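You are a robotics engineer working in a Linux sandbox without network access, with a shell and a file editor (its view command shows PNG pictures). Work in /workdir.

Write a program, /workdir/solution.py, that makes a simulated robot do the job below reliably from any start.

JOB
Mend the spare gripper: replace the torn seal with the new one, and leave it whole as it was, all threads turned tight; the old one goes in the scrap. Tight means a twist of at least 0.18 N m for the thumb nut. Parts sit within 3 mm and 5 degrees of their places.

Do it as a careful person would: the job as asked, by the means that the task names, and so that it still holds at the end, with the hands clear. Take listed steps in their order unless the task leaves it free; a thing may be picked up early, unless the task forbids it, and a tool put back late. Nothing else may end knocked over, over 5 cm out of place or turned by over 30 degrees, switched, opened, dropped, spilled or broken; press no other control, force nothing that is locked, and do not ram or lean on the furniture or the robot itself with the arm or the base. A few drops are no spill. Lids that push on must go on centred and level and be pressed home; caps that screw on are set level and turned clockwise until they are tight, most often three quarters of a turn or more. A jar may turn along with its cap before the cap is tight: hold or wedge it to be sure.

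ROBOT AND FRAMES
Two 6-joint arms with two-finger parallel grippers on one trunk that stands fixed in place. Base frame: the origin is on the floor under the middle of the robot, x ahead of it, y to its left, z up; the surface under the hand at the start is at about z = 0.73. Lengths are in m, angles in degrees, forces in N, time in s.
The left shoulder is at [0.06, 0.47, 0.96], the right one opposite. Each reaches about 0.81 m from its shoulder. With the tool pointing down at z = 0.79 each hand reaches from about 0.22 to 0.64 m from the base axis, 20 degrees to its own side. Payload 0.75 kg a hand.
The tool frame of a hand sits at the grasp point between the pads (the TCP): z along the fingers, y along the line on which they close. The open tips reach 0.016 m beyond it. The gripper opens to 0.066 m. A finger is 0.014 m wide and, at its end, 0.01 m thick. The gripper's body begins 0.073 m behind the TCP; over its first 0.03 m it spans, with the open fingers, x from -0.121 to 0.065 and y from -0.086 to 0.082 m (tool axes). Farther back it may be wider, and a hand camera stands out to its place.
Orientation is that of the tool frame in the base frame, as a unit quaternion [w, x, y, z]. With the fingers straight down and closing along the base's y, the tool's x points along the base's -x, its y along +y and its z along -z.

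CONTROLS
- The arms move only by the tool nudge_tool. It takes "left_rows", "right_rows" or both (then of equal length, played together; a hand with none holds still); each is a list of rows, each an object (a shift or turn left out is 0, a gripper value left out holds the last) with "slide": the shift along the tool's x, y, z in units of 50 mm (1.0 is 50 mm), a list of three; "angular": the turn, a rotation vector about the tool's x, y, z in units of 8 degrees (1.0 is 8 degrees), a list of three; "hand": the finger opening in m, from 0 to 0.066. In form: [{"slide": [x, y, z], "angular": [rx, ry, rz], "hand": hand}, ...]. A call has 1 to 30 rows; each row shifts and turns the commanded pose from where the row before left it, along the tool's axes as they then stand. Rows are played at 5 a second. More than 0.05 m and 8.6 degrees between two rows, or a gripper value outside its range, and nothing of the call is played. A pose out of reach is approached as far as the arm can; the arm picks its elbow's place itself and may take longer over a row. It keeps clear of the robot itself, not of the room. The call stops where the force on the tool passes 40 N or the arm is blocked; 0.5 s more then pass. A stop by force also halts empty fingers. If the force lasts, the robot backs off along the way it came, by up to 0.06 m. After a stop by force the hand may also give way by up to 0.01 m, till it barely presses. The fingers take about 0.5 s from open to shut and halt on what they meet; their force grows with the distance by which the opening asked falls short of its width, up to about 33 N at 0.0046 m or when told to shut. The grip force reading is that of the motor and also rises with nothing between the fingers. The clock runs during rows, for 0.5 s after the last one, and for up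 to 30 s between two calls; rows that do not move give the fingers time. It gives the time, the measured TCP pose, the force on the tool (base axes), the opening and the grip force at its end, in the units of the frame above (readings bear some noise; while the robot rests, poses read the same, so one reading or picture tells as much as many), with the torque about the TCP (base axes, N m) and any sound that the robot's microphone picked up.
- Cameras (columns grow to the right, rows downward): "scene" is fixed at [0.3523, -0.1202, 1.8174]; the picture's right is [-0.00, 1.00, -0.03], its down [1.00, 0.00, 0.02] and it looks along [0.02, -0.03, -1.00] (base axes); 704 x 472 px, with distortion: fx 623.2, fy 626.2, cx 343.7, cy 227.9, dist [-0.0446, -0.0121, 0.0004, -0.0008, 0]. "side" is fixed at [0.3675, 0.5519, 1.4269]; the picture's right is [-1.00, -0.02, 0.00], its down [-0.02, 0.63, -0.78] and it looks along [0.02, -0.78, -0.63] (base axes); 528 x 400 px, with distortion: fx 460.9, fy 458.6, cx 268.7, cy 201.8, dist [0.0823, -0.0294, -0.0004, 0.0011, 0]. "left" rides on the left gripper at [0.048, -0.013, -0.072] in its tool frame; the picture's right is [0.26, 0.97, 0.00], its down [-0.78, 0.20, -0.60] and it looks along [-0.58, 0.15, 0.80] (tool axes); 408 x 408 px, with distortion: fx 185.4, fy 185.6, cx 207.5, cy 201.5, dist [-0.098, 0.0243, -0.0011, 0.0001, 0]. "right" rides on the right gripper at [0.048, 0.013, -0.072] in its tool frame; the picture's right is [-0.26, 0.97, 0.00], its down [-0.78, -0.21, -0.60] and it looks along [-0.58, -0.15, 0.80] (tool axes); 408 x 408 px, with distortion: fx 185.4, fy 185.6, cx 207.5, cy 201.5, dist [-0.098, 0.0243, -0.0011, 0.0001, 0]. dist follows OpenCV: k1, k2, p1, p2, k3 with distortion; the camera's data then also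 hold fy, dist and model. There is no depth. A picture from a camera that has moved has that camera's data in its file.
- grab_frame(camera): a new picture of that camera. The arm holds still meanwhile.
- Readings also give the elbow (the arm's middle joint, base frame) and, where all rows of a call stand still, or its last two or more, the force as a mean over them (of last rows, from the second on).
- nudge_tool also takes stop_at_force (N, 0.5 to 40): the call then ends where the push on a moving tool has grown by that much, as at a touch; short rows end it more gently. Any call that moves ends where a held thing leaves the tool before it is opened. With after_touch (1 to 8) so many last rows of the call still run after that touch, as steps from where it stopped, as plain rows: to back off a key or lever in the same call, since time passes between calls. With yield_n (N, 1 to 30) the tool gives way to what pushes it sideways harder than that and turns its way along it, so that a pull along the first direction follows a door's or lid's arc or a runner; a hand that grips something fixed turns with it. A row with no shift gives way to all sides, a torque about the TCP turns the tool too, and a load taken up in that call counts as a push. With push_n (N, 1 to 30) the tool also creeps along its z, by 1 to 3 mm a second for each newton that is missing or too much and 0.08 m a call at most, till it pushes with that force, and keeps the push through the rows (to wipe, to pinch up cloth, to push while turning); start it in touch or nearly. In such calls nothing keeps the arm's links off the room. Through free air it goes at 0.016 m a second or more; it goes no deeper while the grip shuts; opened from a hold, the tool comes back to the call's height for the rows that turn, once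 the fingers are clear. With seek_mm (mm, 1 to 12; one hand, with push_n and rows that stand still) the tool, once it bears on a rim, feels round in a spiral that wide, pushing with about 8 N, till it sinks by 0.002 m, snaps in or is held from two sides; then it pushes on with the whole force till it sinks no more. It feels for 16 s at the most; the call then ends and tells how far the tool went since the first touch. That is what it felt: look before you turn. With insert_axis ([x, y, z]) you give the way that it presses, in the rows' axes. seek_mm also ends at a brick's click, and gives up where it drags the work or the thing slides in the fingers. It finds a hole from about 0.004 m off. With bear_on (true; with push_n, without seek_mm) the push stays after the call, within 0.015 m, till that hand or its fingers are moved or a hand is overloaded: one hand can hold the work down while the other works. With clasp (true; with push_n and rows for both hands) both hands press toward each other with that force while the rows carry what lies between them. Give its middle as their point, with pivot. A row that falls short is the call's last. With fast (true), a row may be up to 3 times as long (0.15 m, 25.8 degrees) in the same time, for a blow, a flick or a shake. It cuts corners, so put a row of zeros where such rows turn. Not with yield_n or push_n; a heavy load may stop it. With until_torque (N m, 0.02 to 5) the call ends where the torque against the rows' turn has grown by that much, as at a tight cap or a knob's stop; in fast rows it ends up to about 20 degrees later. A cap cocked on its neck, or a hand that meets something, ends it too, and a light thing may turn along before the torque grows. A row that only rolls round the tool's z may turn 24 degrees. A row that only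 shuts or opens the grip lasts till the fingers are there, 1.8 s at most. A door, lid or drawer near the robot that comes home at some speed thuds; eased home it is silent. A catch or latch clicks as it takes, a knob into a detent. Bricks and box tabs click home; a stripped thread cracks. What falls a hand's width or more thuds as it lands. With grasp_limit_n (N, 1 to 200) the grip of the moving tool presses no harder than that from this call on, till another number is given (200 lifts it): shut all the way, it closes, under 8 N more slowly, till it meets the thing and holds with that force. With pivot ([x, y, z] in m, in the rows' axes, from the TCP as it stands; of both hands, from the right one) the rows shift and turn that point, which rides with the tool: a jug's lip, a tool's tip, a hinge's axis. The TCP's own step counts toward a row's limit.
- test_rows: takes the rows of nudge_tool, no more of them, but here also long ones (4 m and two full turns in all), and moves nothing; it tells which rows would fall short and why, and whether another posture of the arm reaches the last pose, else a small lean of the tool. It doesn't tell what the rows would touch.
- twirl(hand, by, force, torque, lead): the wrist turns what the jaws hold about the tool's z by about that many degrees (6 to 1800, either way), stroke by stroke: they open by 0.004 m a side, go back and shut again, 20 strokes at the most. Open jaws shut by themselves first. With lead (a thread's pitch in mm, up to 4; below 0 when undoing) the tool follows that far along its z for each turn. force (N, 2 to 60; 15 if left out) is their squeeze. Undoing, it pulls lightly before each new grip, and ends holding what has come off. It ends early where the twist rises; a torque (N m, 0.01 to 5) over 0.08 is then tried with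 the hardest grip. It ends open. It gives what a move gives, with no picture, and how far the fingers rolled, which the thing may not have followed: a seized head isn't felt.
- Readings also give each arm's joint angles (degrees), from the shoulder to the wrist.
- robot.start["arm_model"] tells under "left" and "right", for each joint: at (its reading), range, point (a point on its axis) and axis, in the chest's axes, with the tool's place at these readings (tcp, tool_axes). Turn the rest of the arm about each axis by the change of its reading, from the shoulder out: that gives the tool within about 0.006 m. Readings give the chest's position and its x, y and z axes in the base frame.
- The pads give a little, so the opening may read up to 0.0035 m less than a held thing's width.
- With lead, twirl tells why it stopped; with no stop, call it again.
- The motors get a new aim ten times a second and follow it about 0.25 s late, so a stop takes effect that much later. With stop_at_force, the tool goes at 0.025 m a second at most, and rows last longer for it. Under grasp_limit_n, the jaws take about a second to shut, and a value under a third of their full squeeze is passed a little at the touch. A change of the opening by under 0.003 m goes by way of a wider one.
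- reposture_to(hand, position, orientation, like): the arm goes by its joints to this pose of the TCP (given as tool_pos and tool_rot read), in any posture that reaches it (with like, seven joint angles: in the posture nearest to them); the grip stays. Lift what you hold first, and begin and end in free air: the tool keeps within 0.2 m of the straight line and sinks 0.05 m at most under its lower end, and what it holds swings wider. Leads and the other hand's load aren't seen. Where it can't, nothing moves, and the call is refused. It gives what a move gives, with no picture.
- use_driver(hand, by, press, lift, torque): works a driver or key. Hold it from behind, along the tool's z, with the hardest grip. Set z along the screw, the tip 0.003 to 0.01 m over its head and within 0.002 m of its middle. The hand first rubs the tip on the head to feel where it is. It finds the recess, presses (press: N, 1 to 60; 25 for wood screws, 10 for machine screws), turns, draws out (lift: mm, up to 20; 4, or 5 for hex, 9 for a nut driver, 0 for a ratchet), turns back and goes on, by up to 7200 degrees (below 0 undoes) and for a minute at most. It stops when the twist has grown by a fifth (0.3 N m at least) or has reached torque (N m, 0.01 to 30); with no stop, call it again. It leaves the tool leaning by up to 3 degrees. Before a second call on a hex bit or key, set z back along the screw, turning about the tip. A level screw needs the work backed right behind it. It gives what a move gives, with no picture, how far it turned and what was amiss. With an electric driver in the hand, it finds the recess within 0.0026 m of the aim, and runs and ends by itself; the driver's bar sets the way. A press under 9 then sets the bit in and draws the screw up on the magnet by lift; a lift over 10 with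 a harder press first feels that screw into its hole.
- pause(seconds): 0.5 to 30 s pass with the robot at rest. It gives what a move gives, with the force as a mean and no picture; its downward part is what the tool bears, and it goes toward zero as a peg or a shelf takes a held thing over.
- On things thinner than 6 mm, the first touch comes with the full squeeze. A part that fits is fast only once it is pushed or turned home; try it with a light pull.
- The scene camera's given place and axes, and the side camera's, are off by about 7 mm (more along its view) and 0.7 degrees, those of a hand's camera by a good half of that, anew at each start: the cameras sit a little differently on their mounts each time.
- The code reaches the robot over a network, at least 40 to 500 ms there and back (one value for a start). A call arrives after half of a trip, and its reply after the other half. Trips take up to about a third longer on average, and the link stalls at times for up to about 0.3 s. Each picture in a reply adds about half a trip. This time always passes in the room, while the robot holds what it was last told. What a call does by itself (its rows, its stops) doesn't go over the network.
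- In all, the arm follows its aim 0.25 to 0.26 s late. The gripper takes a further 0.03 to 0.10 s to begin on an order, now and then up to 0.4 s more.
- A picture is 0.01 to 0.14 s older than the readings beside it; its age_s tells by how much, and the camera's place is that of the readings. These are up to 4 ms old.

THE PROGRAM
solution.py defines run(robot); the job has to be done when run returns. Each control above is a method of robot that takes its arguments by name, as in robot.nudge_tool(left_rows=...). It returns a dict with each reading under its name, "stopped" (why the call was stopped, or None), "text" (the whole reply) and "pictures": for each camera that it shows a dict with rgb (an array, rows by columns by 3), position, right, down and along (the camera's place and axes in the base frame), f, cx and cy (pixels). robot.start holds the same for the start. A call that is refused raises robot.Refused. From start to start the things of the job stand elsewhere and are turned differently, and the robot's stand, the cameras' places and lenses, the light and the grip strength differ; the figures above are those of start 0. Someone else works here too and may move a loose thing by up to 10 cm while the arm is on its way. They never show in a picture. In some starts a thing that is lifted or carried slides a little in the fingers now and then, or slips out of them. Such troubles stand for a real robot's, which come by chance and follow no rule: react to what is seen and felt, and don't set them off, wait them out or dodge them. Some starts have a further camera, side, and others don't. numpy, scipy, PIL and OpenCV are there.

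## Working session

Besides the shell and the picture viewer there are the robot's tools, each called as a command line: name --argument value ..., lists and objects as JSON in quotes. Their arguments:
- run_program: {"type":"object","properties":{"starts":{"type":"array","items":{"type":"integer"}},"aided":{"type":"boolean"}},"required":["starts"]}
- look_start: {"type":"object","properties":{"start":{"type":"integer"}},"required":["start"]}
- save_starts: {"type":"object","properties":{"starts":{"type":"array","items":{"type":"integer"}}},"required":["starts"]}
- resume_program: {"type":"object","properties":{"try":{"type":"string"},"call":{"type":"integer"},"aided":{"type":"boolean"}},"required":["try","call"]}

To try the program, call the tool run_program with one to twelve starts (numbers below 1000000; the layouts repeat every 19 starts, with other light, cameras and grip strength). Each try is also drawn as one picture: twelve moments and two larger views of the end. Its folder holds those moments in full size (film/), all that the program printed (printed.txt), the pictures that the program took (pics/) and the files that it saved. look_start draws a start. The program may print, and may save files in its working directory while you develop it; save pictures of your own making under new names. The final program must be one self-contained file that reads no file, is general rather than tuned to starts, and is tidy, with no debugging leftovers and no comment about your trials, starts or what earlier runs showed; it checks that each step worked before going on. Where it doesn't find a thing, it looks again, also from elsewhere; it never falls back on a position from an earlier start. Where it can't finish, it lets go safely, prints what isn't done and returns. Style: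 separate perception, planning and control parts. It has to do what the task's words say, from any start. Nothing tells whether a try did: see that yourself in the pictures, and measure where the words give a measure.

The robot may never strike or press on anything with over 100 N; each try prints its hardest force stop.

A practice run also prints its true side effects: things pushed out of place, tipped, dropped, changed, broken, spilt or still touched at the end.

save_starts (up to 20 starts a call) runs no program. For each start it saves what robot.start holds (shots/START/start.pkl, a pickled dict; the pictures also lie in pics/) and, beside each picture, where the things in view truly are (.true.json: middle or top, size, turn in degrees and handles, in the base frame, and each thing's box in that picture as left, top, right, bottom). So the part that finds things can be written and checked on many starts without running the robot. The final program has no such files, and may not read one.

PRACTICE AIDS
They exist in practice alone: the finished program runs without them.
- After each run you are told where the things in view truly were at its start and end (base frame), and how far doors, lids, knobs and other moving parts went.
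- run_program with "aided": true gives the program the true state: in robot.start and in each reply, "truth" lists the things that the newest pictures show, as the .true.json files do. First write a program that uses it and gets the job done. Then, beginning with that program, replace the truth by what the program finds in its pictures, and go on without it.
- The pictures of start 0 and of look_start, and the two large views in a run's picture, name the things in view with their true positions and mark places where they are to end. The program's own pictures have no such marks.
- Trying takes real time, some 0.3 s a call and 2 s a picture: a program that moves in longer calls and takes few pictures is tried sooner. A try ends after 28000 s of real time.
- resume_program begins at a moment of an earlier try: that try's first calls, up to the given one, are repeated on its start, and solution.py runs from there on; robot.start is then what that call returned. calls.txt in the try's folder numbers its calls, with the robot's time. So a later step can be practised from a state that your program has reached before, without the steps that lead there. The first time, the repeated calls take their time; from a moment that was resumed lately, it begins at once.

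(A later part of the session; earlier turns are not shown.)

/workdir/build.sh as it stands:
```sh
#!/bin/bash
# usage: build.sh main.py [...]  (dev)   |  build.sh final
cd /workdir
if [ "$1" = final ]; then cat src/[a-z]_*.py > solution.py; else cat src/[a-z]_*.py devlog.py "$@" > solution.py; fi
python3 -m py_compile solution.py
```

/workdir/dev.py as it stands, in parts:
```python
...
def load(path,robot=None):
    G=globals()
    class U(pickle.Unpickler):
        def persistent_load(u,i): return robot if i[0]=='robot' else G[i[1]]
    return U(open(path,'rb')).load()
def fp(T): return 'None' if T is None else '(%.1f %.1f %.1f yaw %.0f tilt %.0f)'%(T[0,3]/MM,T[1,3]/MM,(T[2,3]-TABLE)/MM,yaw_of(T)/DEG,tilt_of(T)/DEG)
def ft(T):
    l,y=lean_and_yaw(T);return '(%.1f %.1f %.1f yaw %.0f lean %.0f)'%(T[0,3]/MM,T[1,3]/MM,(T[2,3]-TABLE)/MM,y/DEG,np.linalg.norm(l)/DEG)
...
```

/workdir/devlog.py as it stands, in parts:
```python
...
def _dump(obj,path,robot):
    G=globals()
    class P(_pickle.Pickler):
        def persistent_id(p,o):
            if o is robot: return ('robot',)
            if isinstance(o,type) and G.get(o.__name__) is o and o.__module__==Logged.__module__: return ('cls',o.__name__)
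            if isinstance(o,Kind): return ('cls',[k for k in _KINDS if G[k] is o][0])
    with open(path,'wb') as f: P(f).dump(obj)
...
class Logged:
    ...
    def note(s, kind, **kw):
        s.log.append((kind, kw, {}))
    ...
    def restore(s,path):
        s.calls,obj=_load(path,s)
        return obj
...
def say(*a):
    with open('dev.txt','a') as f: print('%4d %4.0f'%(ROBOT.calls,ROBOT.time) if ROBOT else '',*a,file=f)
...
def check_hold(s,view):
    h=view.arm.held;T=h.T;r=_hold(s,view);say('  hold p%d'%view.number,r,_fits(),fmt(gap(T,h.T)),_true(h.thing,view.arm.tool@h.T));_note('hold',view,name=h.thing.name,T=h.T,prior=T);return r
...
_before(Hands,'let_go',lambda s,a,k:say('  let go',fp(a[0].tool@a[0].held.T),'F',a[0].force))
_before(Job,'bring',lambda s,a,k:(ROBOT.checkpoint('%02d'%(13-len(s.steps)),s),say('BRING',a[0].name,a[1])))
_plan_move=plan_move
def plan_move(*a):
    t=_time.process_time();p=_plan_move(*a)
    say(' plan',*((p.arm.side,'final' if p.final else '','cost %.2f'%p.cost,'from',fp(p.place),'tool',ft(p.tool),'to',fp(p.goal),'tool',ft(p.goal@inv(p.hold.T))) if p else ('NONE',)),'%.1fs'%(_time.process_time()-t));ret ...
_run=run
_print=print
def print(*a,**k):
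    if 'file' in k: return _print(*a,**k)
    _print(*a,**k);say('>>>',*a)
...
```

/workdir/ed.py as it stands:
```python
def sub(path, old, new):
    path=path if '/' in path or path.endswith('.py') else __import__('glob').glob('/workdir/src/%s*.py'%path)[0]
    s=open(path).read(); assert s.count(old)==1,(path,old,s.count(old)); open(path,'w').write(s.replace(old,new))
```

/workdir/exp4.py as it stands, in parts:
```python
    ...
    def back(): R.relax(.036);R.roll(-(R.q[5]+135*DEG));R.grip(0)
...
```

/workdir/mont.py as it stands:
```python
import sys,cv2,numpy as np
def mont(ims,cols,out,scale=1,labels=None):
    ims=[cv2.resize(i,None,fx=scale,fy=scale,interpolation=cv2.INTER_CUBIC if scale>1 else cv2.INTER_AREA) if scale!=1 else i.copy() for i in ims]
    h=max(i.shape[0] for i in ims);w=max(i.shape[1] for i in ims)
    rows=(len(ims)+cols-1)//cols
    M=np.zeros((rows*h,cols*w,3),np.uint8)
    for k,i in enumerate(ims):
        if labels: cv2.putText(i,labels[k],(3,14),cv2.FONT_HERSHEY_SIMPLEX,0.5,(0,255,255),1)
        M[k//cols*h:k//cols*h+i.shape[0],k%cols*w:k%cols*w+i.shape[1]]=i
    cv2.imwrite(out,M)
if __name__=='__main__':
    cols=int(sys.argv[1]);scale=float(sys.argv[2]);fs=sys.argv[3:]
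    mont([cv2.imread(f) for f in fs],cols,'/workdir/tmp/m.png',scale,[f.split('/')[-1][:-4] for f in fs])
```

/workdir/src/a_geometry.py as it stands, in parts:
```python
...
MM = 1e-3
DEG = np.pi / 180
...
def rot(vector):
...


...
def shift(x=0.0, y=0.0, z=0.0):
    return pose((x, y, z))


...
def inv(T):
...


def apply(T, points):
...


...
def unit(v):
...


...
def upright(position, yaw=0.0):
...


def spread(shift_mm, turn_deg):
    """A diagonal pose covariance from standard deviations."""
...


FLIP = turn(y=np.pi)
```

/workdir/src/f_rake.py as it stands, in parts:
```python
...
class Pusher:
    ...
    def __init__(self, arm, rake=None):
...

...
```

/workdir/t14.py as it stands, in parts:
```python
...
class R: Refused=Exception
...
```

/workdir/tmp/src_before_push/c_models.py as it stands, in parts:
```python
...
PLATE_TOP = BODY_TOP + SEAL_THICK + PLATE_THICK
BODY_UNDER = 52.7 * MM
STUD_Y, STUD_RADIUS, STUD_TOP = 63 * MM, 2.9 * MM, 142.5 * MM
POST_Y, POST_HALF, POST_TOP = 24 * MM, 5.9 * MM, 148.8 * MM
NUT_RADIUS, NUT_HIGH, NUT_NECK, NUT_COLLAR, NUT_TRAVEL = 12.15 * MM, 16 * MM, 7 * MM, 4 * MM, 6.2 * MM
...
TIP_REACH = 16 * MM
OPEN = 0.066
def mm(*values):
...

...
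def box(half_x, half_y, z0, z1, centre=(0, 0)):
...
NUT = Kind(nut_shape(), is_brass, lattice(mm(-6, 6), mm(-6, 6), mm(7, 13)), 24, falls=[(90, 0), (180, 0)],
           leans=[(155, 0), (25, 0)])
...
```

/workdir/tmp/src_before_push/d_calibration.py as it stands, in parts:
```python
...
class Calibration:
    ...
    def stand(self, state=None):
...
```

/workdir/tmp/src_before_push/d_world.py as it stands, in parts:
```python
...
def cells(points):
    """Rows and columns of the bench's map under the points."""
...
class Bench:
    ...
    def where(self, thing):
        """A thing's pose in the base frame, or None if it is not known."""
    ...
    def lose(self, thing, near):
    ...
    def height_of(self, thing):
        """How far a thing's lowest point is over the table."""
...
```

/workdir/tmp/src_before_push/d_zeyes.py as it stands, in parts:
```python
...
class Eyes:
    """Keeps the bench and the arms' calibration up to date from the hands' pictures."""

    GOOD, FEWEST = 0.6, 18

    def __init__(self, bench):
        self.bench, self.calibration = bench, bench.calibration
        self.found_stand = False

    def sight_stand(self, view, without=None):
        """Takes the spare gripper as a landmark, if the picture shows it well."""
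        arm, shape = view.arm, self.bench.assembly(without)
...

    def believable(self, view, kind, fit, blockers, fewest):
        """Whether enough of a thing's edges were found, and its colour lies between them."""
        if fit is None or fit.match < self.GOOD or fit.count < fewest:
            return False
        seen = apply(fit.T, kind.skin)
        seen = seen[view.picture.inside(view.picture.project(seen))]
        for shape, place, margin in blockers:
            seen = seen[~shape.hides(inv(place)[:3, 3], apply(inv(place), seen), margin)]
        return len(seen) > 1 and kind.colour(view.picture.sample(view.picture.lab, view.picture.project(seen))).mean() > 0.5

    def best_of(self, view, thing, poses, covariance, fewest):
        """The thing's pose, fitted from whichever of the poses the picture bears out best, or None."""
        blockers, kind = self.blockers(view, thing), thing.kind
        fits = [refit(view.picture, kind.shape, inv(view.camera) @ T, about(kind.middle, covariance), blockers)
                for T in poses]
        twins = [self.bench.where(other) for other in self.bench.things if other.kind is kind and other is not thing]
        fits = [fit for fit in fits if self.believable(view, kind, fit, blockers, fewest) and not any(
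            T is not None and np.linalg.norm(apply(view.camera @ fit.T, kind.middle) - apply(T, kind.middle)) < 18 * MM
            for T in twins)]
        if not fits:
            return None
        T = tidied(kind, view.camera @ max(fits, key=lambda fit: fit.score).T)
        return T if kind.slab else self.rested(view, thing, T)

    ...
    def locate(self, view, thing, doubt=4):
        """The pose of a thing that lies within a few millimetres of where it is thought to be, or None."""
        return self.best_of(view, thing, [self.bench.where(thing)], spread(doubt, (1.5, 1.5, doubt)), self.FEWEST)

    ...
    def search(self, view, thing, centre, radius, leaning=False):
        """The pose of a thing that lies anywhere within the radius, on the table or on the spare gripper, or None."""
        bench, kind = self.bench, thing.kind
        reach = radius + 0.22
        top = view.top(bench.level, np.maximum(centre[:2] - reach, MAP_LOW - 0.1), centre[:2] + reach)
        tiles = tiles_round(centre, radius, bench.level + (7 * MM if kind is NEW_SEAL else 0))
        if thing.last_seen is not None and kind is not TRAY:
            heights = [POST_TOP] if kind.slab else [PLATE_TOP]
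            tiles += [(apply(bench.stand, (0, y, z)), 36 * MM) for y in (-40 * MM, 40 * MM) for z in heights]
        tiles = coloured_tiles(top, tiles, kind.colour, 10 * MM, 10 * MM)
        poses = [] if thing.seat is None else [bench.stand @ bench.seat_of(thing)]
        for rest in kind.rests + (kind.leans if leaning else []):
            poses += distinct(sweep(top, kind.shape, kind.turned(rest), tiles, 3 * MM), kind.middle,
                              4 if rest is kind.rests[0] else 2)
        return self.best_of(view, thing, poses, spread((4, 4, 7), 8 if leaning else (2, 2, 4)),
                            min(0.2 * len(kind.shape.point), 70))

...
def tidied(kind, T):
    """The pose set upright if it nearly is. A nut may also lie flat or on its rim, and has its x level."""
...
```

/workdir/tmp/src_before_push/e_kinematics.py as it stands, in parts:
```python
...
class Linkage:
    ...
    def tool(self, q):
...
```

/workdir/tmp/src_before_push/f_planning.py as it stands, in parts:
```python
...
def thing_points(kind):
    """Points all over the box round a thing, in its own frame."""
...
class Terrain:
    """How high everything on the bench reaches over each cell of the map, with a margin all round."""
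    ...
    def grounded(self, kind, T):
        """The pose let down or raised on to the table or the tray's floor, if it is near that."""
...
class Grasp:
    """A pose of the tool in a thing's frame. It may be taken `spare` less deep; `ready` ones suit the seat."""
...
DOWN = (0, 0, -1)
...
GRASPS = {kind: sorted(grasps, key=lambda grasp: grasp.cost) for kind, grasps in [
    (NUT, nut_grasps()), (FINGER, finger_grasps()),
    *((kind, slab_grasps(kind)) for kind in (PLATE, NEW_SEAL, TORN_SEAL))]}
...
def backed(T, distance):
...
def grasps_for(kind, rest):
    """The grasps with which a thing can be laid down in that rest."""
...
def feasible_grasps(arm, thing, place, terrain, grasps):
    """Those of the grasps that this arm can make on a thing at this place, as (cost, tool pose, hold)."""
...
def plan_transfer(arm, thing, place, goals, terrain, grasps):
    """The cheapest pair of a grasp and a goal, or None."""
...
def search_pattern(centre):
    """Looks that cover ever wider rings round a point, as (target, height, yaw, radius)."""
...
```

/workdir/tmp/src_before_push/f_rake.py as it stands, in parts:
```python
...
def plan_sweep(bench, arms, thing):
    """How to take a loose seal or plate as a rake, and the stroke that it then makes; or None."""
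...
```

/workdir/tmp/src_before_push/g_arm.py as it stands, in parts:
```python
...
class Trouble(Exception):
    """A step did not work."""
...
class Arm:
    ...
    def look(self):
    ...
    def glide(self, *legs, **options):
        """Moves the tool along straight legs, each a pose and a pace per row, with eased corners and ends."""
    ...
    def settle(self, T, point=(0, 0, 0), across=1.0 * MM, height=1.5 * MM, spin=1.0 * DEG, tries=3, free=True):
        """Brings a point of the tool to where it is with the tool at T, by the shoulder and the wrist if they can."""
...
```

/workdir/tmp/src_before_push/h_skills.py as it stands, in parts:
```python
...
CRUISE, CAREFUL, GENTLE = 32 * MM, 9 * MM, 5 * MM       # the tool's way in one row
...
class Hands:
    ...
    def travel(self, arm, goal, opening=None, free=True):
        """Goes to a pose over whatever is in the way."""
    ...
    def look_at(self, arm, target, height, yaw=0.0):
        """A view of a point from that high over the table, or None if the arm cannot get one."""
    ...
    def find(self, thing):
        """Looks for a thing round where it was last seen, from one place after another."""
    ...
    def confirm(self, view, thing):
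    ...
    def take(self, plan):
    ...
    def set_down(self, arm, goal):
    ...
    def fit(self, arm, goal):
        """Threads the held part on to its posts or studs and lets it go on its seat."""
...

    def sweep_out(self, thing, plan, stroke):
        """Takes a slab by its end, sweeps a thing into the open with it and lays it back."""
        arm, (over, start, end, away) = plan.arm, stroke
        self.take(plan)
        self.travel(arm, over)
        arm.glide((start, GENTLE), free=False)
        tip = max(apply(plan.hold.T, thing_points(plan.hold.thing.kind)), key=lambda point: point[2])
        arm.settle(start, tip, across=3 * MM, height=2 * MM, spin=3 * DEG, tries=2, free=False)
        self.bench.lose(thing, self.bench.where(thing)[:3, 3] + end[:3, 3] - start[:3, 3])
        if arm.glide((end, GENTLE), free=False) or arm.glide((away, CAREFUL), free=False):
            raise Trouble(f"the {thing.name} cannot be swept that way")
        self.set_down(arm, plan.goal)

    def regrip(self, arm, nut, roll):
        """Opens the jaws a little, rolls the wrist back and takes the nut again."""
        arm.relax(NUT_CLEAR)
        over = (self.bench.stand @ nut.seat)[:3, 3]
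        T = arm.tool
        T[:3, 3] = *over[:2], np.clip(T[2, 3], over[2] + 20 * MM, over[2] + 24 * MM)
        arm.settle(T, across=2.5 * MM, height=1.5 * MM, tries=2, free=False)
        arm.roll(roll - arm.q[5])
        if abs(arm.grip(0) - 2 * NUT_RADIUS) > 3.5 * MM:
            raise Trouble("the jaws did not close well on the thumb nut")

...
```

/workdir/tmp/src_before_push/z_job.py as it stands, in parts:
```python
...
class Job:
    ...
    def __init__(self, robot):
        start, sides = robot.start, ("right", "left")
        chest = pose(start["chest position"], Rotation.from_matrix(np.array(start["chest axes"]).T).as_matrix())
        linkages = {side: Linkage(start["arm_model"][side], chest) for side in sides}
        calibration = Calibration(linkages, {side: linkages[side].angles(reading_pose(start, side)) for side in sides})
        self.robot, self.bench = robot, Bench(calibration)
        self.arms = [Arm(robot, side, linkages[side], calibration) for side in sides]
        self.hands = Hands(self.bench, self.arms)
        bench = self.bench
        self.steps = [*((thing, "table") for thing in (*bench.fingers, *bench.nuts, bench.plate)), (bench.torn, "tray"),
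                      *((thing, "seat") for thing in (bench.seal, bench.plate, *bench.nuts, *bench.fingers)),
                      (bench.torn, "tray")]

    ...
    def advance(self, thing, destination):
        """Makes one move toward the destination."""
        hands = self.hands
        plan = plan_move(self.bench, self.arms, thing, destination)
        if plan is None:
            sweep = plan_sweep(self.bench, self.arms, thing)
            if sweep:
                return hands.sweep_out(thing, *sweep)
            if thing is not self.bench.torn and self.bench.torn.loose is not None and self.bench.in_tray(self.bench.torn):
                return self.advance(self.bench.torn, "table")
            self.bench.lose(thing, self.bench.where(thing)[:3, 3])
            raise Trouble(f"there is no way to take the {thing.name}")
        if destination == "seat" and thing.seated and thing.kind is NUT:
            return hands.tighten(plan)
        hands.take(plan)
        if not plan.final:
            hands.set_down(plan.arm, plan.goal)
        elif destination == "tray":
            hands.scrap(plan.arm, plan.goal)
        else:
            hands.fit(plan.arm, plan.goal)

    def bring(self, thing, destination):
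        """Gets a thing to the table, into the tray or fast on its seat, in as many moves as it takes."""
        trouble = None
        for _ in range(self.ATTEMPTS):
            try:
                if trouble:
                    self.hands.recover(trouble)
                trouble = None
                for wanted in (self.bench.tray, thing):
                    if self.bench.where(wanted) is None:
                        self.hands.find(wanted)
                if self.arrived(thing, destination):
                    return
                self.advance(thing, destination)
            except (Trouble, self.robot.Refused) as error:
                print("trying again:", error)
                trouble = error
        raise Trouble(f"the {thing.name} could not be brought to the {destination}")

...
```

```bash
cd /workdir; cat > e11.py <<'EOF'
from ed import sub
s=open('src/h_skills.py').read()
a=s.index('    def sweep_out(');b=s.index('    def regrip(')
s=s[:a]+'''    def push(self, thing, pusher, start, end):
        """Pushes a thing along the table, with the jaws or with a finger that is then put back."""
        arm, rake = pusher.arm, pusher.rake
        if rake:
            planned = rake.hold.T[:3, 3]
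            self.take(rake)
        self.travel(arm, backed(start, STEP_IN), None if rake else PRONGS)
        view = arm.look()
        self.confirm(view, thing)
        if rake:
            self.eyes.check_hold(view)
            start, end = (T @ shift(*planned - rake.hold.T[:3, 3]) for T in (start, end))
        stroke = end[:3, 3] - start[:3, 3]
        if arm.glide((start, GENTLE), free=False):
            raise Trouble(f"there is no room behind the {thing.name}")
        arm.settle(start, rake.hold.T[:3, 3] if rake else (0, 0, TIP_REACH), 2 * MM, tries=2, spin=3 * DEG, free=False)
        self.bench.lose(thing, self.bench.where(thing)[:3, 3] + stroke)
        clear = shift(*-RUN_UP * unit(stroke)) @ end
        if arm.glide((end, GENTLE), free=False) or arm.glide((clear, GENTLE), (backed(end, STEP_IN), CAREFUL), free=False):
            raise Trouble(f"the {thing.name} cannot be pushed that way")
        if rake:
            self.set_down(arm, rake.goal)

'''+s[b:]
open('src/h_skills.py','w').write(s)
sub('z_job','''                      *((thing, "seat") for thing in (bench.seal, bench.plate, *bench.nuts, *bench.fingers)),
                      (bench.torn, "tray")]''','''                      *((thing, "seat") for thing in (bench.seal, bench.plate, *bench.nuts, *bench.fingers))]''')
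s=open('src/z_job.py').read()
a=s.index('            sweep = plan_sweep(');b=s.index('        if destination == "seat" and thing.seated and thing.kind is NUT')
s=s[:a]+'            return self.dislodge(thing)\n'+s[b:]
s=s.replace('''    def bring(self''','''    def dislodge(self, thing):
        """Makes room round a thing that cannot be taken: pulls off a finger, to push it into the open with."""
        bench = self.bench
        for finger in bench.fingers:
            if finger.seated and finger is not thing:
                self.steps.append((finger, "seat"))
                return self.advance(finger, "table")
        push = bench.height_of(thing) < BODY_UNDER and plan_push(bench, self.arms, thing)
        if not push:
            bench.lose(thing, bench.where(thing)[:3, 3])
            raise Trouble(f"there is no way to take the {thing.name}")
        self.hands.push(thing, *push)

    def bring(self''')
open('src/z_job.py','w').write(s)
s=open('devlog.py').read()
s=s.replace("13-len(s.steps)","12-len(s.steps)")
s=s.replace("_run=run\n","""_plan_push=plan_push
def plan_push(*a):
    t=_time.process_time();p=_plan_push(*a)
    say(' push',*((p[0].arm.side,'rake' if p[0].rake else 'jaws',fp(a[0].where(a[2])),ft(p[1]),ft(p[2])) if p else ('NONE',)),'%.1fs'%(_time.process_time()-t));return p
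_run=run
""")
open('devlog.py','w').write(s)
EOF
python3 e11.py; cat > t27.py <<'EOF'
"""nuts lying on the plate"""
from dev import *
import sys,time
from multiprocessing import Pool
from t14 import collides,R
def case(a):
    run,rest,seed=a
    job=load('runs/%s/ck_08.pkl'%run,R())[1];b=job.bench;thing=b.nuts[0];b.lose(thing,None);rng=np.random.default_rng(seed)
    while True:
        xy=rng.uniform(-.025,.025),rng.uniform(-.075,.075)
        T=b.stand@upright((*xy,PLATE_TOP+.0003),rng.uniform(0,6.28))@thing.kind.rests[rest];T=tidied(NUT,T)
        pts=apply(inv(b.stand)@T,np.concatenate([NUT.hull*[1,1,0]+[0,0,z] for z in (.004,.01,.016)]))
        near=min(np.hypot(pts[:,0],np.abs(pts[:,1])-STUD_Y).min()-.004,np.maximum(np.abs(pts[:,0]),np.abs(np.abs(pts[:,1])-POST_Y)).min()-POST_HALF)
        c=min(np.hypot(xy[0],abs(xy[1])-STUD_Y),np.hypot(xy[0],abs(xy[1])-POST_Y))
        if near>0 and c>.011: break
    b.note(thing,T);t=time.time()
    p=plan_move(b,job.arms,thing,'table')
    return xy,p and p.cost,time.time()-t
if __name__=='__main__':
  with Pool(2) as p:
    for rest in (0,1,2):
        r=p.map(case,[(sys.argv[1],rest,s) for s in range(int(sys.argv[2]))],1)
        print(rest,'fail',[np.round(np.array(xy)*1e3).tolist() for xy,c,t in r if c is None],'of',len(r),'max %.0fs'%max(t for _,_,t in r),flush=True)
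EOF
time python3 t27.py 024_start26 30
```

```text
0 fail [] of 30 max 3s
1 fail [[23.0, -44.0], [-19.0, -0.0], [-11.0, -6.0], [-7.0, -45.0]] of 30 max 8s
2 fail [] of 30 max 29s
real	5m55.668s
user	11m38.216s
sys	0m0.586s
```

```bash
cd /workdir; cat > e12.py <<'EOF'
from ed import sub
sub('f_planning','''    def __init__(self, centre, closing, approach, lean, depth, spare, width, cost, ready):''','''    def __init__(self, centre, closing, approach, lean, depth, spare, width, cost, ready, slack=20 * MM):''')
sub('f_planning','''min(OPEN, width + 20 * MM), min(OPEN, width + 10 * MM)''','''min(OPEN, width + slack), min(OPEN, width + 10 * MM)''')
sub('f_planning','''    return rim + [Grasp(mm(0, 0, 8), (0, 0, side), (0, -1, 0), 0, 8 * MM, 6 * MM, NUT_HIGH, 0.45, False)
                  for side in (1, -1)]''','''    snug = [Grasp(mm(0, 0, 10), (side, 0, 0), DOWN, -side * lean, 8 * MM, 9 * MM, 24.5 * MM, 0.6, False, 8 * MM)
            for lean in (0, 55, 90, 125, 145) for side in (1, -1)]
    faces = [Grasp(mm(0, 0, 8), (0, 0, side), (0, -1, 0), 0, 8 * MM, 6 * MM, NUT_HIGH, cost, False, slack)
             for side in (1, -1) for cost, slack in ((0.45, 20 * MM), (0.7, 8 * MM))]
    return rim + snug + faces''')
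EOF
python3 e12.py; sed -i 's/for rest in (0,1,2):/for rest in map(int,sys.argv[3]):/' t27.py; time python3 t27.py 024_start26 30 1
```

```text
1 fail [[-19.0, -0.0], [-11.0, -6.0], [-7.0, -45.0]] of 30 max 11s
real	0m41.881s
user	1m16.678s
sys	0m0.244s
```

```bash
cd /workdir; cat > e13.py <<'EOF'
from ed import sub
sub('f_planning','''width, cost, ready, slack=20 * MM):''','''width, cost, ready):''')
sub('f_planning','''min(OPEN, width + slack), min''','''min(OPEN, width + 20 * MM), min''')
sub('f_planning','''    snug = [Grasp(mm(0, 0, 10), (side, 0, 0), DOWN, -side * lean, 8 * MM, 9 * MM, 24.5 * MM, 0.6, False, 8 * MM)
            for lean in (0, 55, 90, 125, 145) for side in (1, -1)]
    faces = [Grasp(mm(0, 0, 8), (0, 0, side), (0, -1, 0), 0, 8 * MM, 6 * MM, NUT_HIGH, cost, False, slack)
             for side in (1, -1) for cost, slack in ((0.45, 20 * MM), (0.7, 8 * MM))]
    return rim + snug + faces''','''    return rim + [Grasp(mm(0, 0, 8), (0, 0, side), (0, -1, 0), 0, 8 * MM, 6 * MM, NUT_HIGH, 0.45, False)
                  for side in (1, -1)]''')
sub('f_rake','''        frame = upright((*points.mean(0)[:2], terrain.level), np.arctan2(way[1], way[0]))
        rear, _, _ = apply(inv(frame), points).min(0)
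        top = points[:, 2].max() - terrain.level
''','''        lowest = points[:, 2].min()
        ground = lowest if lowest > terrain.level + BODY_UNDER else terrain.level
        frame = upright((*points.mean(0)[:2], ground), np.arctan2(way[1], way[0]))
        rear, top = apply(inv(frame), points)[:, 0].min(), points[:, 2].max() - ground
''')
sub('f_rake','''    kind, tight = thing.kind, Terrain(bench, thing, 0.0)
    core = thing_points(kind)
    core = apply(bench.where(thing), core - np.clip(core - kind.middle, -4 * MM, 4 * MM))

    def snags(move):
        return np.sum((tight.floor[cells(core + move)] > bench.height_of(thing) + 3 * MM) | ~bench.inland[cells(core + move)])
''','''    kind, base, tight = thing.kind, bench.height_of(thing), Terrain(bench, thing, 0.0)
    barred = ((tight.height if base > BODY_UNDER else tight.floor) > base + 3 * MM) | ~bench.inland
    core = thing_points(kind)
    core = apply(bench.where(thing), core - np.clip(core - kind.middle, -4 * MM, 4 * MM))

    def snags(move):
        return barred[cells(core + move)].sum()
''')
sub('f_rake','"""What to push a thing on the table with,','"""What to push a thing with,')
sub('z_job','push = bench.height_of(thing) < BODY_UNDER and plan_push(bench, self.arms, thing)','push = plan_push(bench, self.arms, thing)')
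sub('h_skills','"""Pushes a thing along the table, with','"""Pushes a thing along, with')
EOF
python3 e13.py; sed -i "s/    return xy,p and p.cost,time.time()-t/    if not p:\n        q=plan_push(b,job.arms,thing);print(np.round(np.array(xy)*1e3),q and (q[0].rake is not None,ft(q[1]),ft(q[2])),fp(T))\n    return xy,p and p.cost,time.time()-t/" t27.py;  time python3 t27.py 024_start26 30 1
```

```text
1 fail [[23.0, -44.0], [-19.0, -0.0], [-11.0, -6.0], [-7.0, -45.0]] of 30 max 9s
[ 23. -44.] (False, '(390.1 -134.7 147.2 yaw 165 lean 0)', '(341.2 -317.2 147.2 yaw 165 lean 0)') (386.6 -172.3 140.9 yaw -62 tilt 90)
[-19.  -0.] (False, '(334.7 -174.5 148.2 yaw 180 lean 10)', '(334.7 44.5 148.2 yaw 180 lean 10)') (342.8 -138.9 140.9 yaw -143 tilt 90)
[-11.  -6.] (False, '(302.9 -129.7 147.2 yaw 90 lean 0)', '(446.9 -129.7 147.2 yaw 90 lean 0)') (340.0 -132.4 140.9 yaw 44 tilt 90)
[ -7. -45.] (False, '(308.6 -165.8 149.8 yaw 75 lean 10)', '(447.7 -203.1 149.8 yaw 75 lean 10)') (345.8 -170.7 140.9 yaw 32 tilt 90)
real	0m38.950s
user	1m9.934s
sys	0m0.260s
```

```bash
cd /workdir; cat > e14.py <<'EOF'
from ed import sub
sub('f_planning','''    for other in bench.things:
        for place in (None if other.seated''','''    if kind is NUT:
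        seat, along = thing.seat[:3, 3], apply(inv(bench.stand), np.c_[spots, np.zeros(len(spots))])[:, 1]
        lane = np.linalg.norm(spots - apply(bench.stand, seat)[:2], axis=1)
        cost += 2.5 * lane * (np.clip(along, -NOOKS, NOOKS) - seat[1] + 1e-9) / (along - seat[1] + 1e-9)
    for other in bench.things:
        for place in (None if other.seated''')
sub('f_planning','''    """Spots cost more the longer the ways to and from them are, and the more they are in other things' ways."""''','''    """Spots cost more the longer the ways to and from them are, and the more they are in other things' ways.
    A nut is not to be carried along the spare gripper, beside which the hand does not get down to the table."""''')
sub('f_planning','''PLATFORM = box(0.2,''','''NOOKS = 95 * MM                                          # how far from the spare gripper's middle its nooks reach
PLATFORM = box(0.2,''')
sub('f_planning','''def search_pattern(centre):
    """Looks that cover ever wider rings round a point, as (target, height, yaw, radius)."""''','''def search_pattern(centre, stand):
    """Looks that cover the spare gripper and ever wider rings round a point, as (target, height, yaw, radius)."""''')
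sub('f_planning','''    return [(centre, 0.2, 0, 0.12), (centre, 0.2, 90, 0.15), (centre, 0.2, -90, 0.15),
''','''    return [(centre, 0.2, 0, 0.12), (centre, 0.2, 90, 0.15), (stand, 0.27, 0, 0.12), (centre, 0.2, -90, 0.15),
''')
sub('h_skills','search_pattern(thing.last_seen)','search_pattern(thing.last_seen, self.bench.stand[:3, 3])')
EOF
python3 e14.py; time python3 t20.py
```

```text
022_start0 r0.36 r0.65 r0.95 r0.57 r0.58 rF0.04 rF0.03 3s
022_start1 r0.37 r0.38 r0.69 r0.56 r0.49 rF0.04 l0.40 4s
022_start2 r0.26 r0.30 r0.76 r0.41 r0.46 rF0.05 rF0.07 3s
022_start3 r0.37 r0.47 r0.74 r0.70 r0.48 rF0.05 rF0.00 5s
022_start4 r0.37 r0.35 r0.81 r0.57 r0.52 rF0.04 l0.37 4s
022_start5 r0.35 r0.36 r0.65 r0.55 r0.48 rF0.04 l0.63 4s
022_start6 r0.37 r0.32 r0.68 r0.55 r0.46 rF0.04 l0.44 3s
022_start11 r0.29 r0.37 r0.82 r0.48 r0.46 rF0.04 rF0.01 4s
022_start13 r0.38 r0.34 r0.94 r0.62 r0.61 rF0.04 l0.43 5s
022_start14 r0.32 r0.37 r0.65 r0.57 r0.47 rF0.04 rF0.15 3s
022_start17 r0.32 r0.48 r0.76 r0.51 r0.46 rF0.31 l0.58 5s
023_start7 r0.28 r0.34 r0.79 r0.40 r0.48 rF0.04 l0.80 6s
023_start8 r0.33 r0.41 r0.76 r0.49 r0.38 rF0.32 l0.45 5s
023_start9 r0.37 r0.47 r0.81 r0.57 r0.51 rF0.04 rF0.14 3s
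023_start10 r0.32 r0.34 r0.75 r0.46 r0.41 rF0.04 rF0.14 4s
023_start12 r0.33 r0.44 r0.95 r0.64 r0.52 rF0.04 l0.67 7s
023_start15 r0.37 r0.39 r0.68 r0.58 r0.47 rF0.04 l0.36 3s
023_start16 r0.31 r0.36 r0.76 r0.55 r0.48 rF0.04 l0.46 5s
023_start18 r0.18 r0.28 r0.74 r0.40 r0.30 rF0.05 l0.40 5s
023_start36 r0.34 r0.43 r0.74 r0.47 r0.57 rF0.31 l0.51 4s
real	0m44.637s
user	1m24.397s
sys	0m0.510s
```

View /workdir/tmp/m.png

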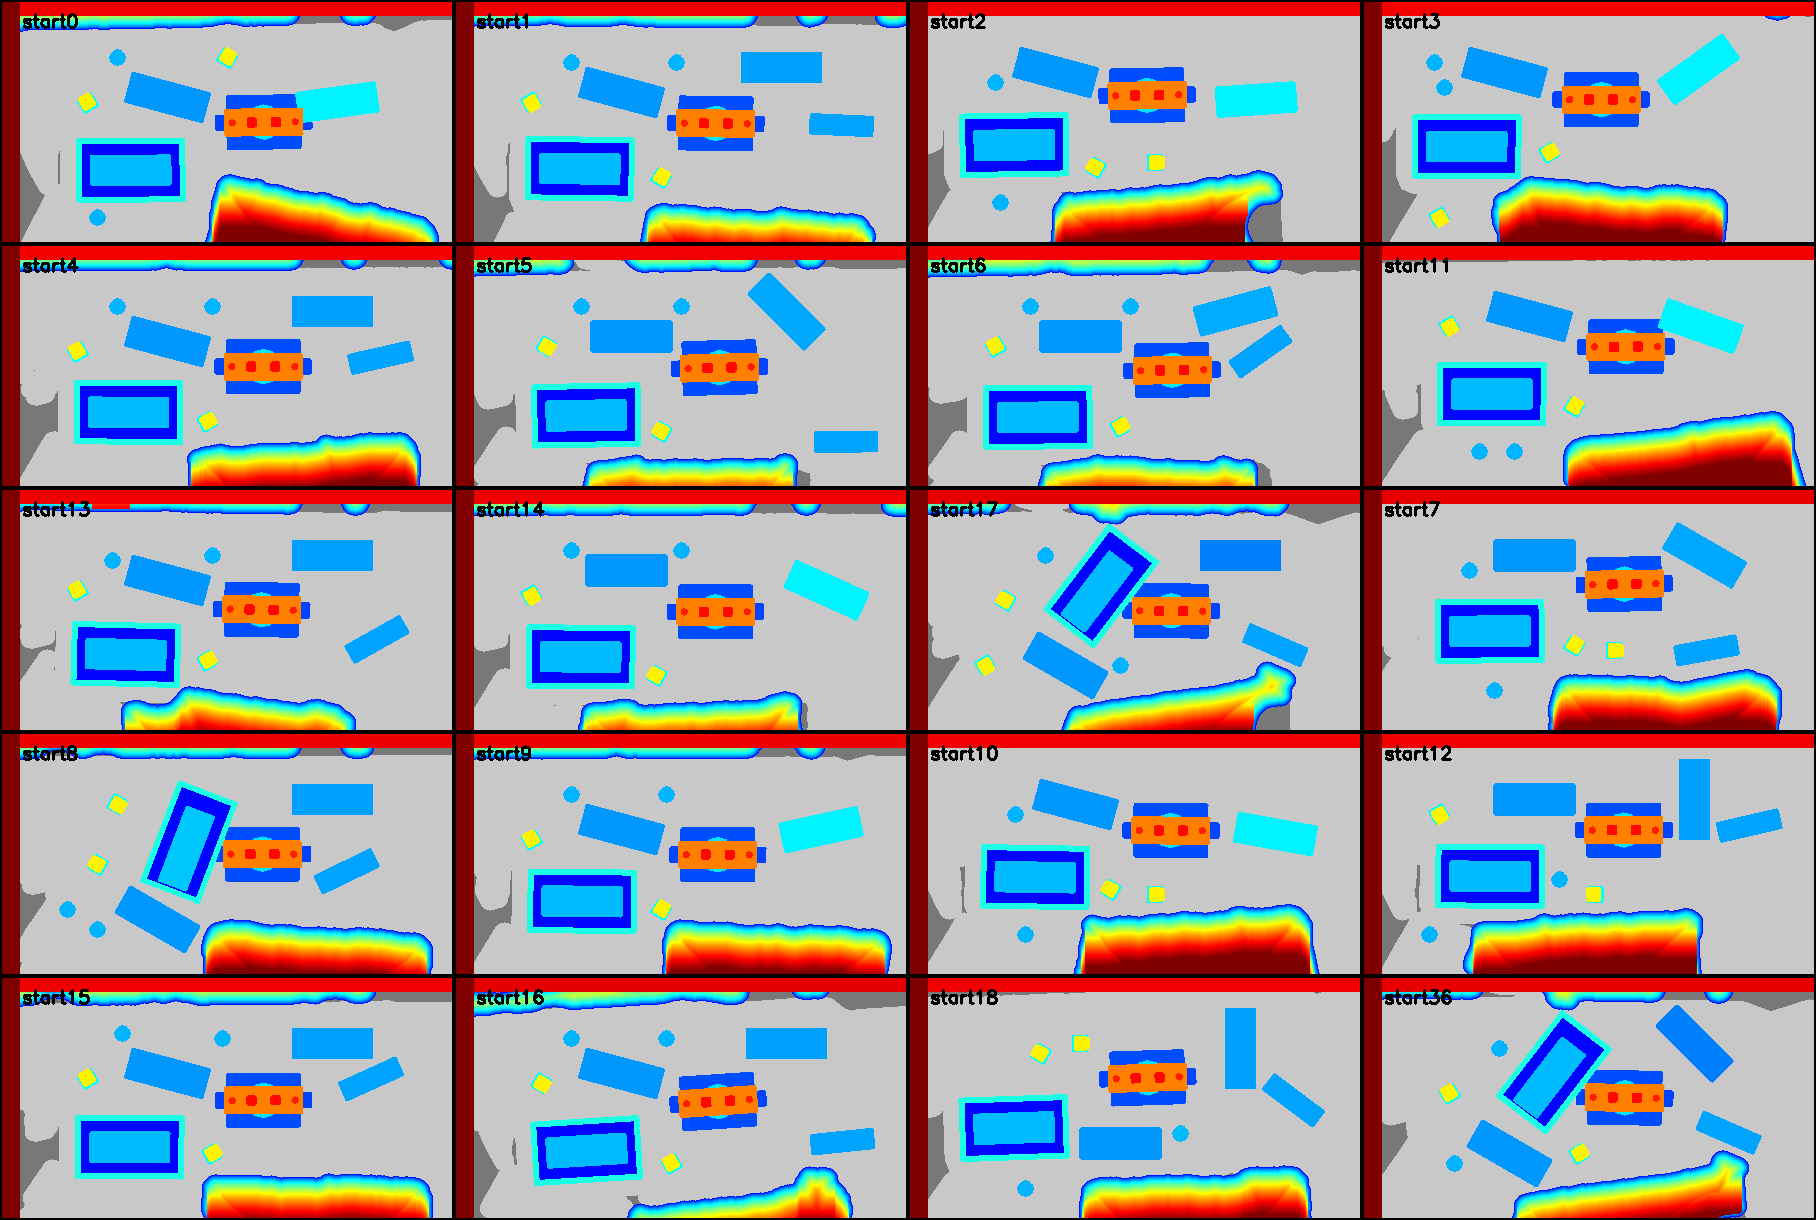

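```bash
cd /workdir; cat > e15.py <<'EOF'
from ed import sub
sub('f_planning','''    if kind is NUT:
        seat, along = thing.seat[:3, 3], apply(inv(bench.stand), np.c_[spots, np.zeros(len(spots))])[:, 1]
        lane = np.linalg.norm(spots - apply(bench.stand, seat)[:2], axis=1)
        cost += 2.5 * lane * (np.clip(along, -NOOKS, NOOKS) - seat[1] + 1e-9) / (along - seat[1] + 1e-9)
''','')
sub('f_planning','''in other things' ways.
    A nut is not to be carried along the spare gripper, beside which the hand does not get down to the table."""''','''in other things' ways."""''')
sub('f_planning','''NOOKS = 95 * MM                                          # how far from the spare gripper's middle its nooks reach
''','')
sub('d_zeyes','''    def believable(self, view, kind, fit, blockers, fewest):
        """Whether enough of a thing's edges were found, and its colour lies between them."""
        if fit is None or fit.match < self.GOOD or fit.count < fewest:''','''    def believable(self, view, kind, fit, blockers, fewest, match):
        """Whether enough of a thing's edges were found, and its colour lies between them."""
        if fit is None or fit.match < match or fit.count < fewest:''')
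sub('d_zeyes','def best_of(self, view, thing, poses, covariance, fewest):','def best_of(self, view, thing, poses, covariance, fewest=FEWEST, match=GOOD):')
sub('d_zeyes','self.believable(view, kind, fit, blockers, fewest) and','self.believable(view, kind, fit, blockers, fewest, match) and')
sub('d_zeyes','spread(doubt, (1.5, 1.5, doubt)), self.FEWEST)','spread(doubt, (1.5, 1.5, doubt)))')
sub('d_zeyes','''                            min(0.2 * len(kind.shape.point), 70))''','''                            min(0.2 * len(kind.shape.point), 70), self.GOOD if kind.slab else self.SURE)''')
sub('d_zeyes','GOOD, FEWEST = 0.6, 18','GOOD, SURE, FEWEST = 0.6, 0.7, 18')
EOF
python3 e15.py; cat > x_ds.py <<'EOF'
CK='/workdir/runs/024_start19/ck_08.pkl'
def adopt(robot,path):
    """a job from a checkpoint, continued at a later call"""
    job=robot.restore(path)
    for arm in job.arms: arm.reply=robot.start
    if job.steps[-1][1]=='tray' and len(job.steps)>1: job.steps.pop()
    return job
def lay(job,thing,rest,near,spin=None):
    b=job.bench;h=job.hands;arm=job.arms[0];ter=Terrain(b,thing);kind=thing.kind;place=ter.grounded(kind,b.where(thing))
    goals=[(0,upright((*near,b.level),yaw*DEG)@rest) for yaw in range(0,360,15)]
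    if spin is not None: goals=[g for g in goals if any(c<.45 for c,_,_ in feasible_grasps(arm,thing,g[1],ter,grasps_for(kind,spin)))]
    plan=plan_transfer(arm,thing,place,goals,ter,grasps_for(kind,rest))
    say('lay',plan and ft(plan.tool),plan and ft(plan.goal@inv(plan.hold.T)))
    h.take(plan)
    try: h.set_down(arm,plan.goal)
    except Trouble as e: say('TROUBLE',e);h.find(thing)
def truth_of(robot,job,thing):
    c=apply(job.bench.where(thing) if thing.loose is not None else job.arms[0].tool@job.arms[0].held.T,thing.kind.middle)
    return min([t for t in robot.truth if t['name']=='thumb nut'],key=lambda t:np.linalg.norm(c-t['centre']))
def shoot(robot,job,thing,out,rng):
    b=job.bench;h=job.hands;arm=job.arms[0];c=apply(b.where(thing),NUT.middle)
    for k in range(8):
        yaw=rng.uniform(-150,150)*DEG
        if k<3: v=h.look_at(arm,c+(*rng.uniform(-.08,.08,2),0),.2,yaw)
        elif k<6: v=h.look_at(arm,c,.062,yaw)
        else: v=h.look_at(arm,c+rot((0,0,yaw))@(-.04,0,0),.062,yaw)
        if v:
            try: out.append((v.raw,arm.side,arm.width,{**truth_of(robot,job,thing),'mode':k,'believed':b.where(thing)}))
            except ValueError: pass
def held(robot,job,thing,out,rng):
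    b=job.bench;h=job.hands;arm=job.arms[0];ter=Terrain(b,thing);place=ter.grounded(NUT,b.where(thing))
    g=[g for g in GRASPS[NUT] if (place@g.T)[2,2]<-.99]
    plan=plan_transfer(arm,thing,place,[(0,place)],ter,g);h.take(plan)
    for k in range(3):
        h.travel(arm,upright(((b.stand@thing.seat)[:3,3]+(0,0,.05)) if k else arm.tool[:3,3]+(0,0,.03),rng.uniform(-150,150)*DEG)@FLIP)
        v=arm.look();out.append((v.raw,arm.side,arm.width,{**truth_of(robot,job,thing),'mode':'held','hold':arm.held.T}))
    h.set_down(arm,plan.goal)
def main(robot):
    job=adopt(robot,CK);b=job.bench;out=[];rng=np.random.default_rng(1);nut=b.nuts[0]
    say([(t.name,fp(b.where(t))) for t in b.things]);near=NEAR
    try:
        lay(job,nut,NUT.rests[0],near)
        shoot(robot,job,nut,out,rng);held(robot,job,nut,out,rng)
        lay(job,nut,NUT.rests[1],near,NUT.rests[2])
        lay(job,nut,NUT.rests[2],near);b.note(nut,upright((*b.where(nut)[:2,3],b.level))@NUT.rests[2]);shoot(robot,job,nut,out,rng);held(robot,job,nut,out,rng)
        say('UPRIGHT AGAIN');b.lose(nut,b.where(nut)[:3,3]);job.hands.find(nut);job.advance(nut,'table');job.advance(nut,'table')
    finally: _dump((job,out,None),'views.pkl',robot)
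NEAR=(.335,-.36)
EOF
python3 - <<'EOF'
from dev import *
class R: Refused=Exception
job=load('runs/024_start19/ck_08.pkl',R())[1];b=job.bench
print([(t.name,fp(b.where(t))) for t in b.things])
thing=b.nuts[0];arm=job.arms[0]
for near in [(.335,-.36),(.35,-.33),(.32,-.33),(.36,-.36)]:
  ter=Terrain(b,thing);place=upright((*near,b.level))
  for rest,spin in((NUT.rests[1],NUT.rests[2]),(NUT.rests[2],None)):
    goals=[(0,upright((*near,b.level),yaw*DEG)@rest) for yaw in range(0,360,15)]
    if spin is not None: goals=[g for g in goals if any(c<.45 for c,_,_ in feasible_grasps(arm,thing,g[1],ter,grasps_for(NUT,spin)))]
    plan=plan_transfer(arm,thing,place,goals,ter,grasps_for(NUT,rest));print(near,len(goals),plan and (ft(plan.tool),ft(plan.goal@inv(plan.hold.T))))
    if not plan: break
    place=ter.grounded(NUT,tidied(NUT,plan.goal))
EOF
grep -n "CHECKPOINT 08" runs/024_start19/dev.txt
```

```text
[('finger', '(373.1 -478.3 -2.6 yaw -60 tilt 0)'), ('finger', '(293.7 -158.9 -2.6 yaw 180 tilt 0)'), ('thumb nut', '(281.7 -258.6 -2.6 yaw -0 tilt 0)'), ('thumb nut', '(290.6 -408.4 -2.6 yaw -0 tilt 0)'), ('cover plate', '(412.9 -128.5 119.4 yaw 1 tilt 0)'), ('torn seal', '(508.0 -395.8 -0.2 yaw 0 tilt 2)'), ('new seal', '(412.9 -128.5 109.4 yaw 1 tilt 0)'), ('scrap tray', '(503.9 -396.4 -2.6 yaw 0 tilt 0)')]
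(0.335, -0.36) 5 None
(0.35, -0.33) 11 ('(348.6 -335.2 15.0 yaw -105 lean 35)', '(346.2 -323.4 18.1 yaw -60 lean 38)')
(0.35, -0.33) 24 ('(351.6 -332.8 15.6 yaw 120 lean 41)', '(350.0 -325.4 14.7 yaw 90 lean 29)')
(0.32, -0.33) 10 ('(320.0 -335.3 15.0 yaw -90 lean 35)', '(318.0 -322.6 18.1 yaw -75 lean 38)')
(0.32, -0.33) 24 ('(320.7 -332.5 16.1 yaw 105 lean 35)', '(320.0 -335.3 14.5 yaw -90 lean 35)')
(0.36, -0.36) 8 ('(357.1 -355.0 15.6 yaw -60 lean 35)', '(356.2 -353.4 19.0 yaw 120 lean 35)')
(0.36, -0.36) 24 ('(361.3 -362.2 16.1 yaw 120 lean 35)', '(357.4 -355.4 14.5 yaw 120 lean 35)')
156: 204  527 CHECKPOINT 08
```

```bash
cd /workdir; sed -i 's/^NEAR=.*/NEAR=(.335,-.33)/' x_ds.py; ./build.sh x_ds.py
```

```text
(no output)
```

resume_program --try "runs/024_start19" --call 204 --aided true

```text
start 19: the program ran to its end; ended at 865 s after 134 calls; force stops 0; side effects: none; picture: runs/031_start19/film.png
truly, at the start (base frame, m): seal middle [0.376, 0.017, 0.749], turned -83.0 degrees; cover plate middle [0.414, -0.13, 0.856], turned -90.0 degrees; thumb nut middle [0.414, -0.067, 0.869], turned -90.0 degrees; gripper finger middle [0.414, -0.107, 0.901], turned -90.0 degrees; thumb nut middle [0.414, -0.193, 0.869], turned -90.0 degrees; gripper finger middle [0.414, -0.153, 0.901], turned 90.0 degrees; torn seal middle [0.414, -0.13, 0.847], turned -90.0 degrees; scrap top [0.504, -0.4, 0.733], turned -90.0 degrees; garnish board middle [0.349, 0.535, 0.803], turned 0.0 degrees; garnish board middle [0.349, 0.49, 0.803], turned 0.0 degrees; beaker middle [0.514, 0.545, 0.771], turned 90.0 degrees; garnish board middle [0.349, 0.445, 0.803], turned 0.0 degrees; board block middle [0.349, 0.49, 0.743], turned -90.0 degrees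; beaker middle [0.514, 0.445, 0.771], turned 90.0 degrees; leaflet middle [0.713, 0.79, 0.863], turned -90.0 degrees; scrap tray middle [0.504, -0.4, 0.745], turned -90.0 degrees
truly, at the end (base frame, m): seal middle [0.415, -0.129, 0.847], turned -90.0 degrees; cover plate middle [0.414, -0.122, 0.877], turned -90.0 degrees; thumb nut middle [0.296, -0.241, 0.738], turned -78.0 degrees; gripper finger middle [0.371, -0.482, 0.769], turned -150.0 degrees; thumb nut middle [0.29, -0.411, 0.738], turned -77.0 degrees; gripper finger middle [0.295, -0.157, 0.769], turned 89.0 degrees; torn seal middle [0.51, -0.4, 0.739], turned -90.0 degrees; scrap top [0.507, -0.4, 0.733], turned -90.0 degrees; scrap tray middle [0.507, -0.4, 0.745], turned -90.0 degrees; garnish board middle [0.349, 0.445, 0.803], turned 0.0 degrees; garnish board middle [0.349, 0.49, 0.803], turned 0.0 degrees; seal block middle [0.378, 0.017, 0.737], turned -83.0 degrees; garnish board middle [0.349, 0.535, 0.803], turned 0.0 degrees; board block middle [0.349, 0.49, 0.743], turned -90.0 degrees; beaker middle [0.514, 0.445, 0.771], turned 90.0 degrees; beaker middle [0.514, 0.545, 0.771], turned 90.0 degrees
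```

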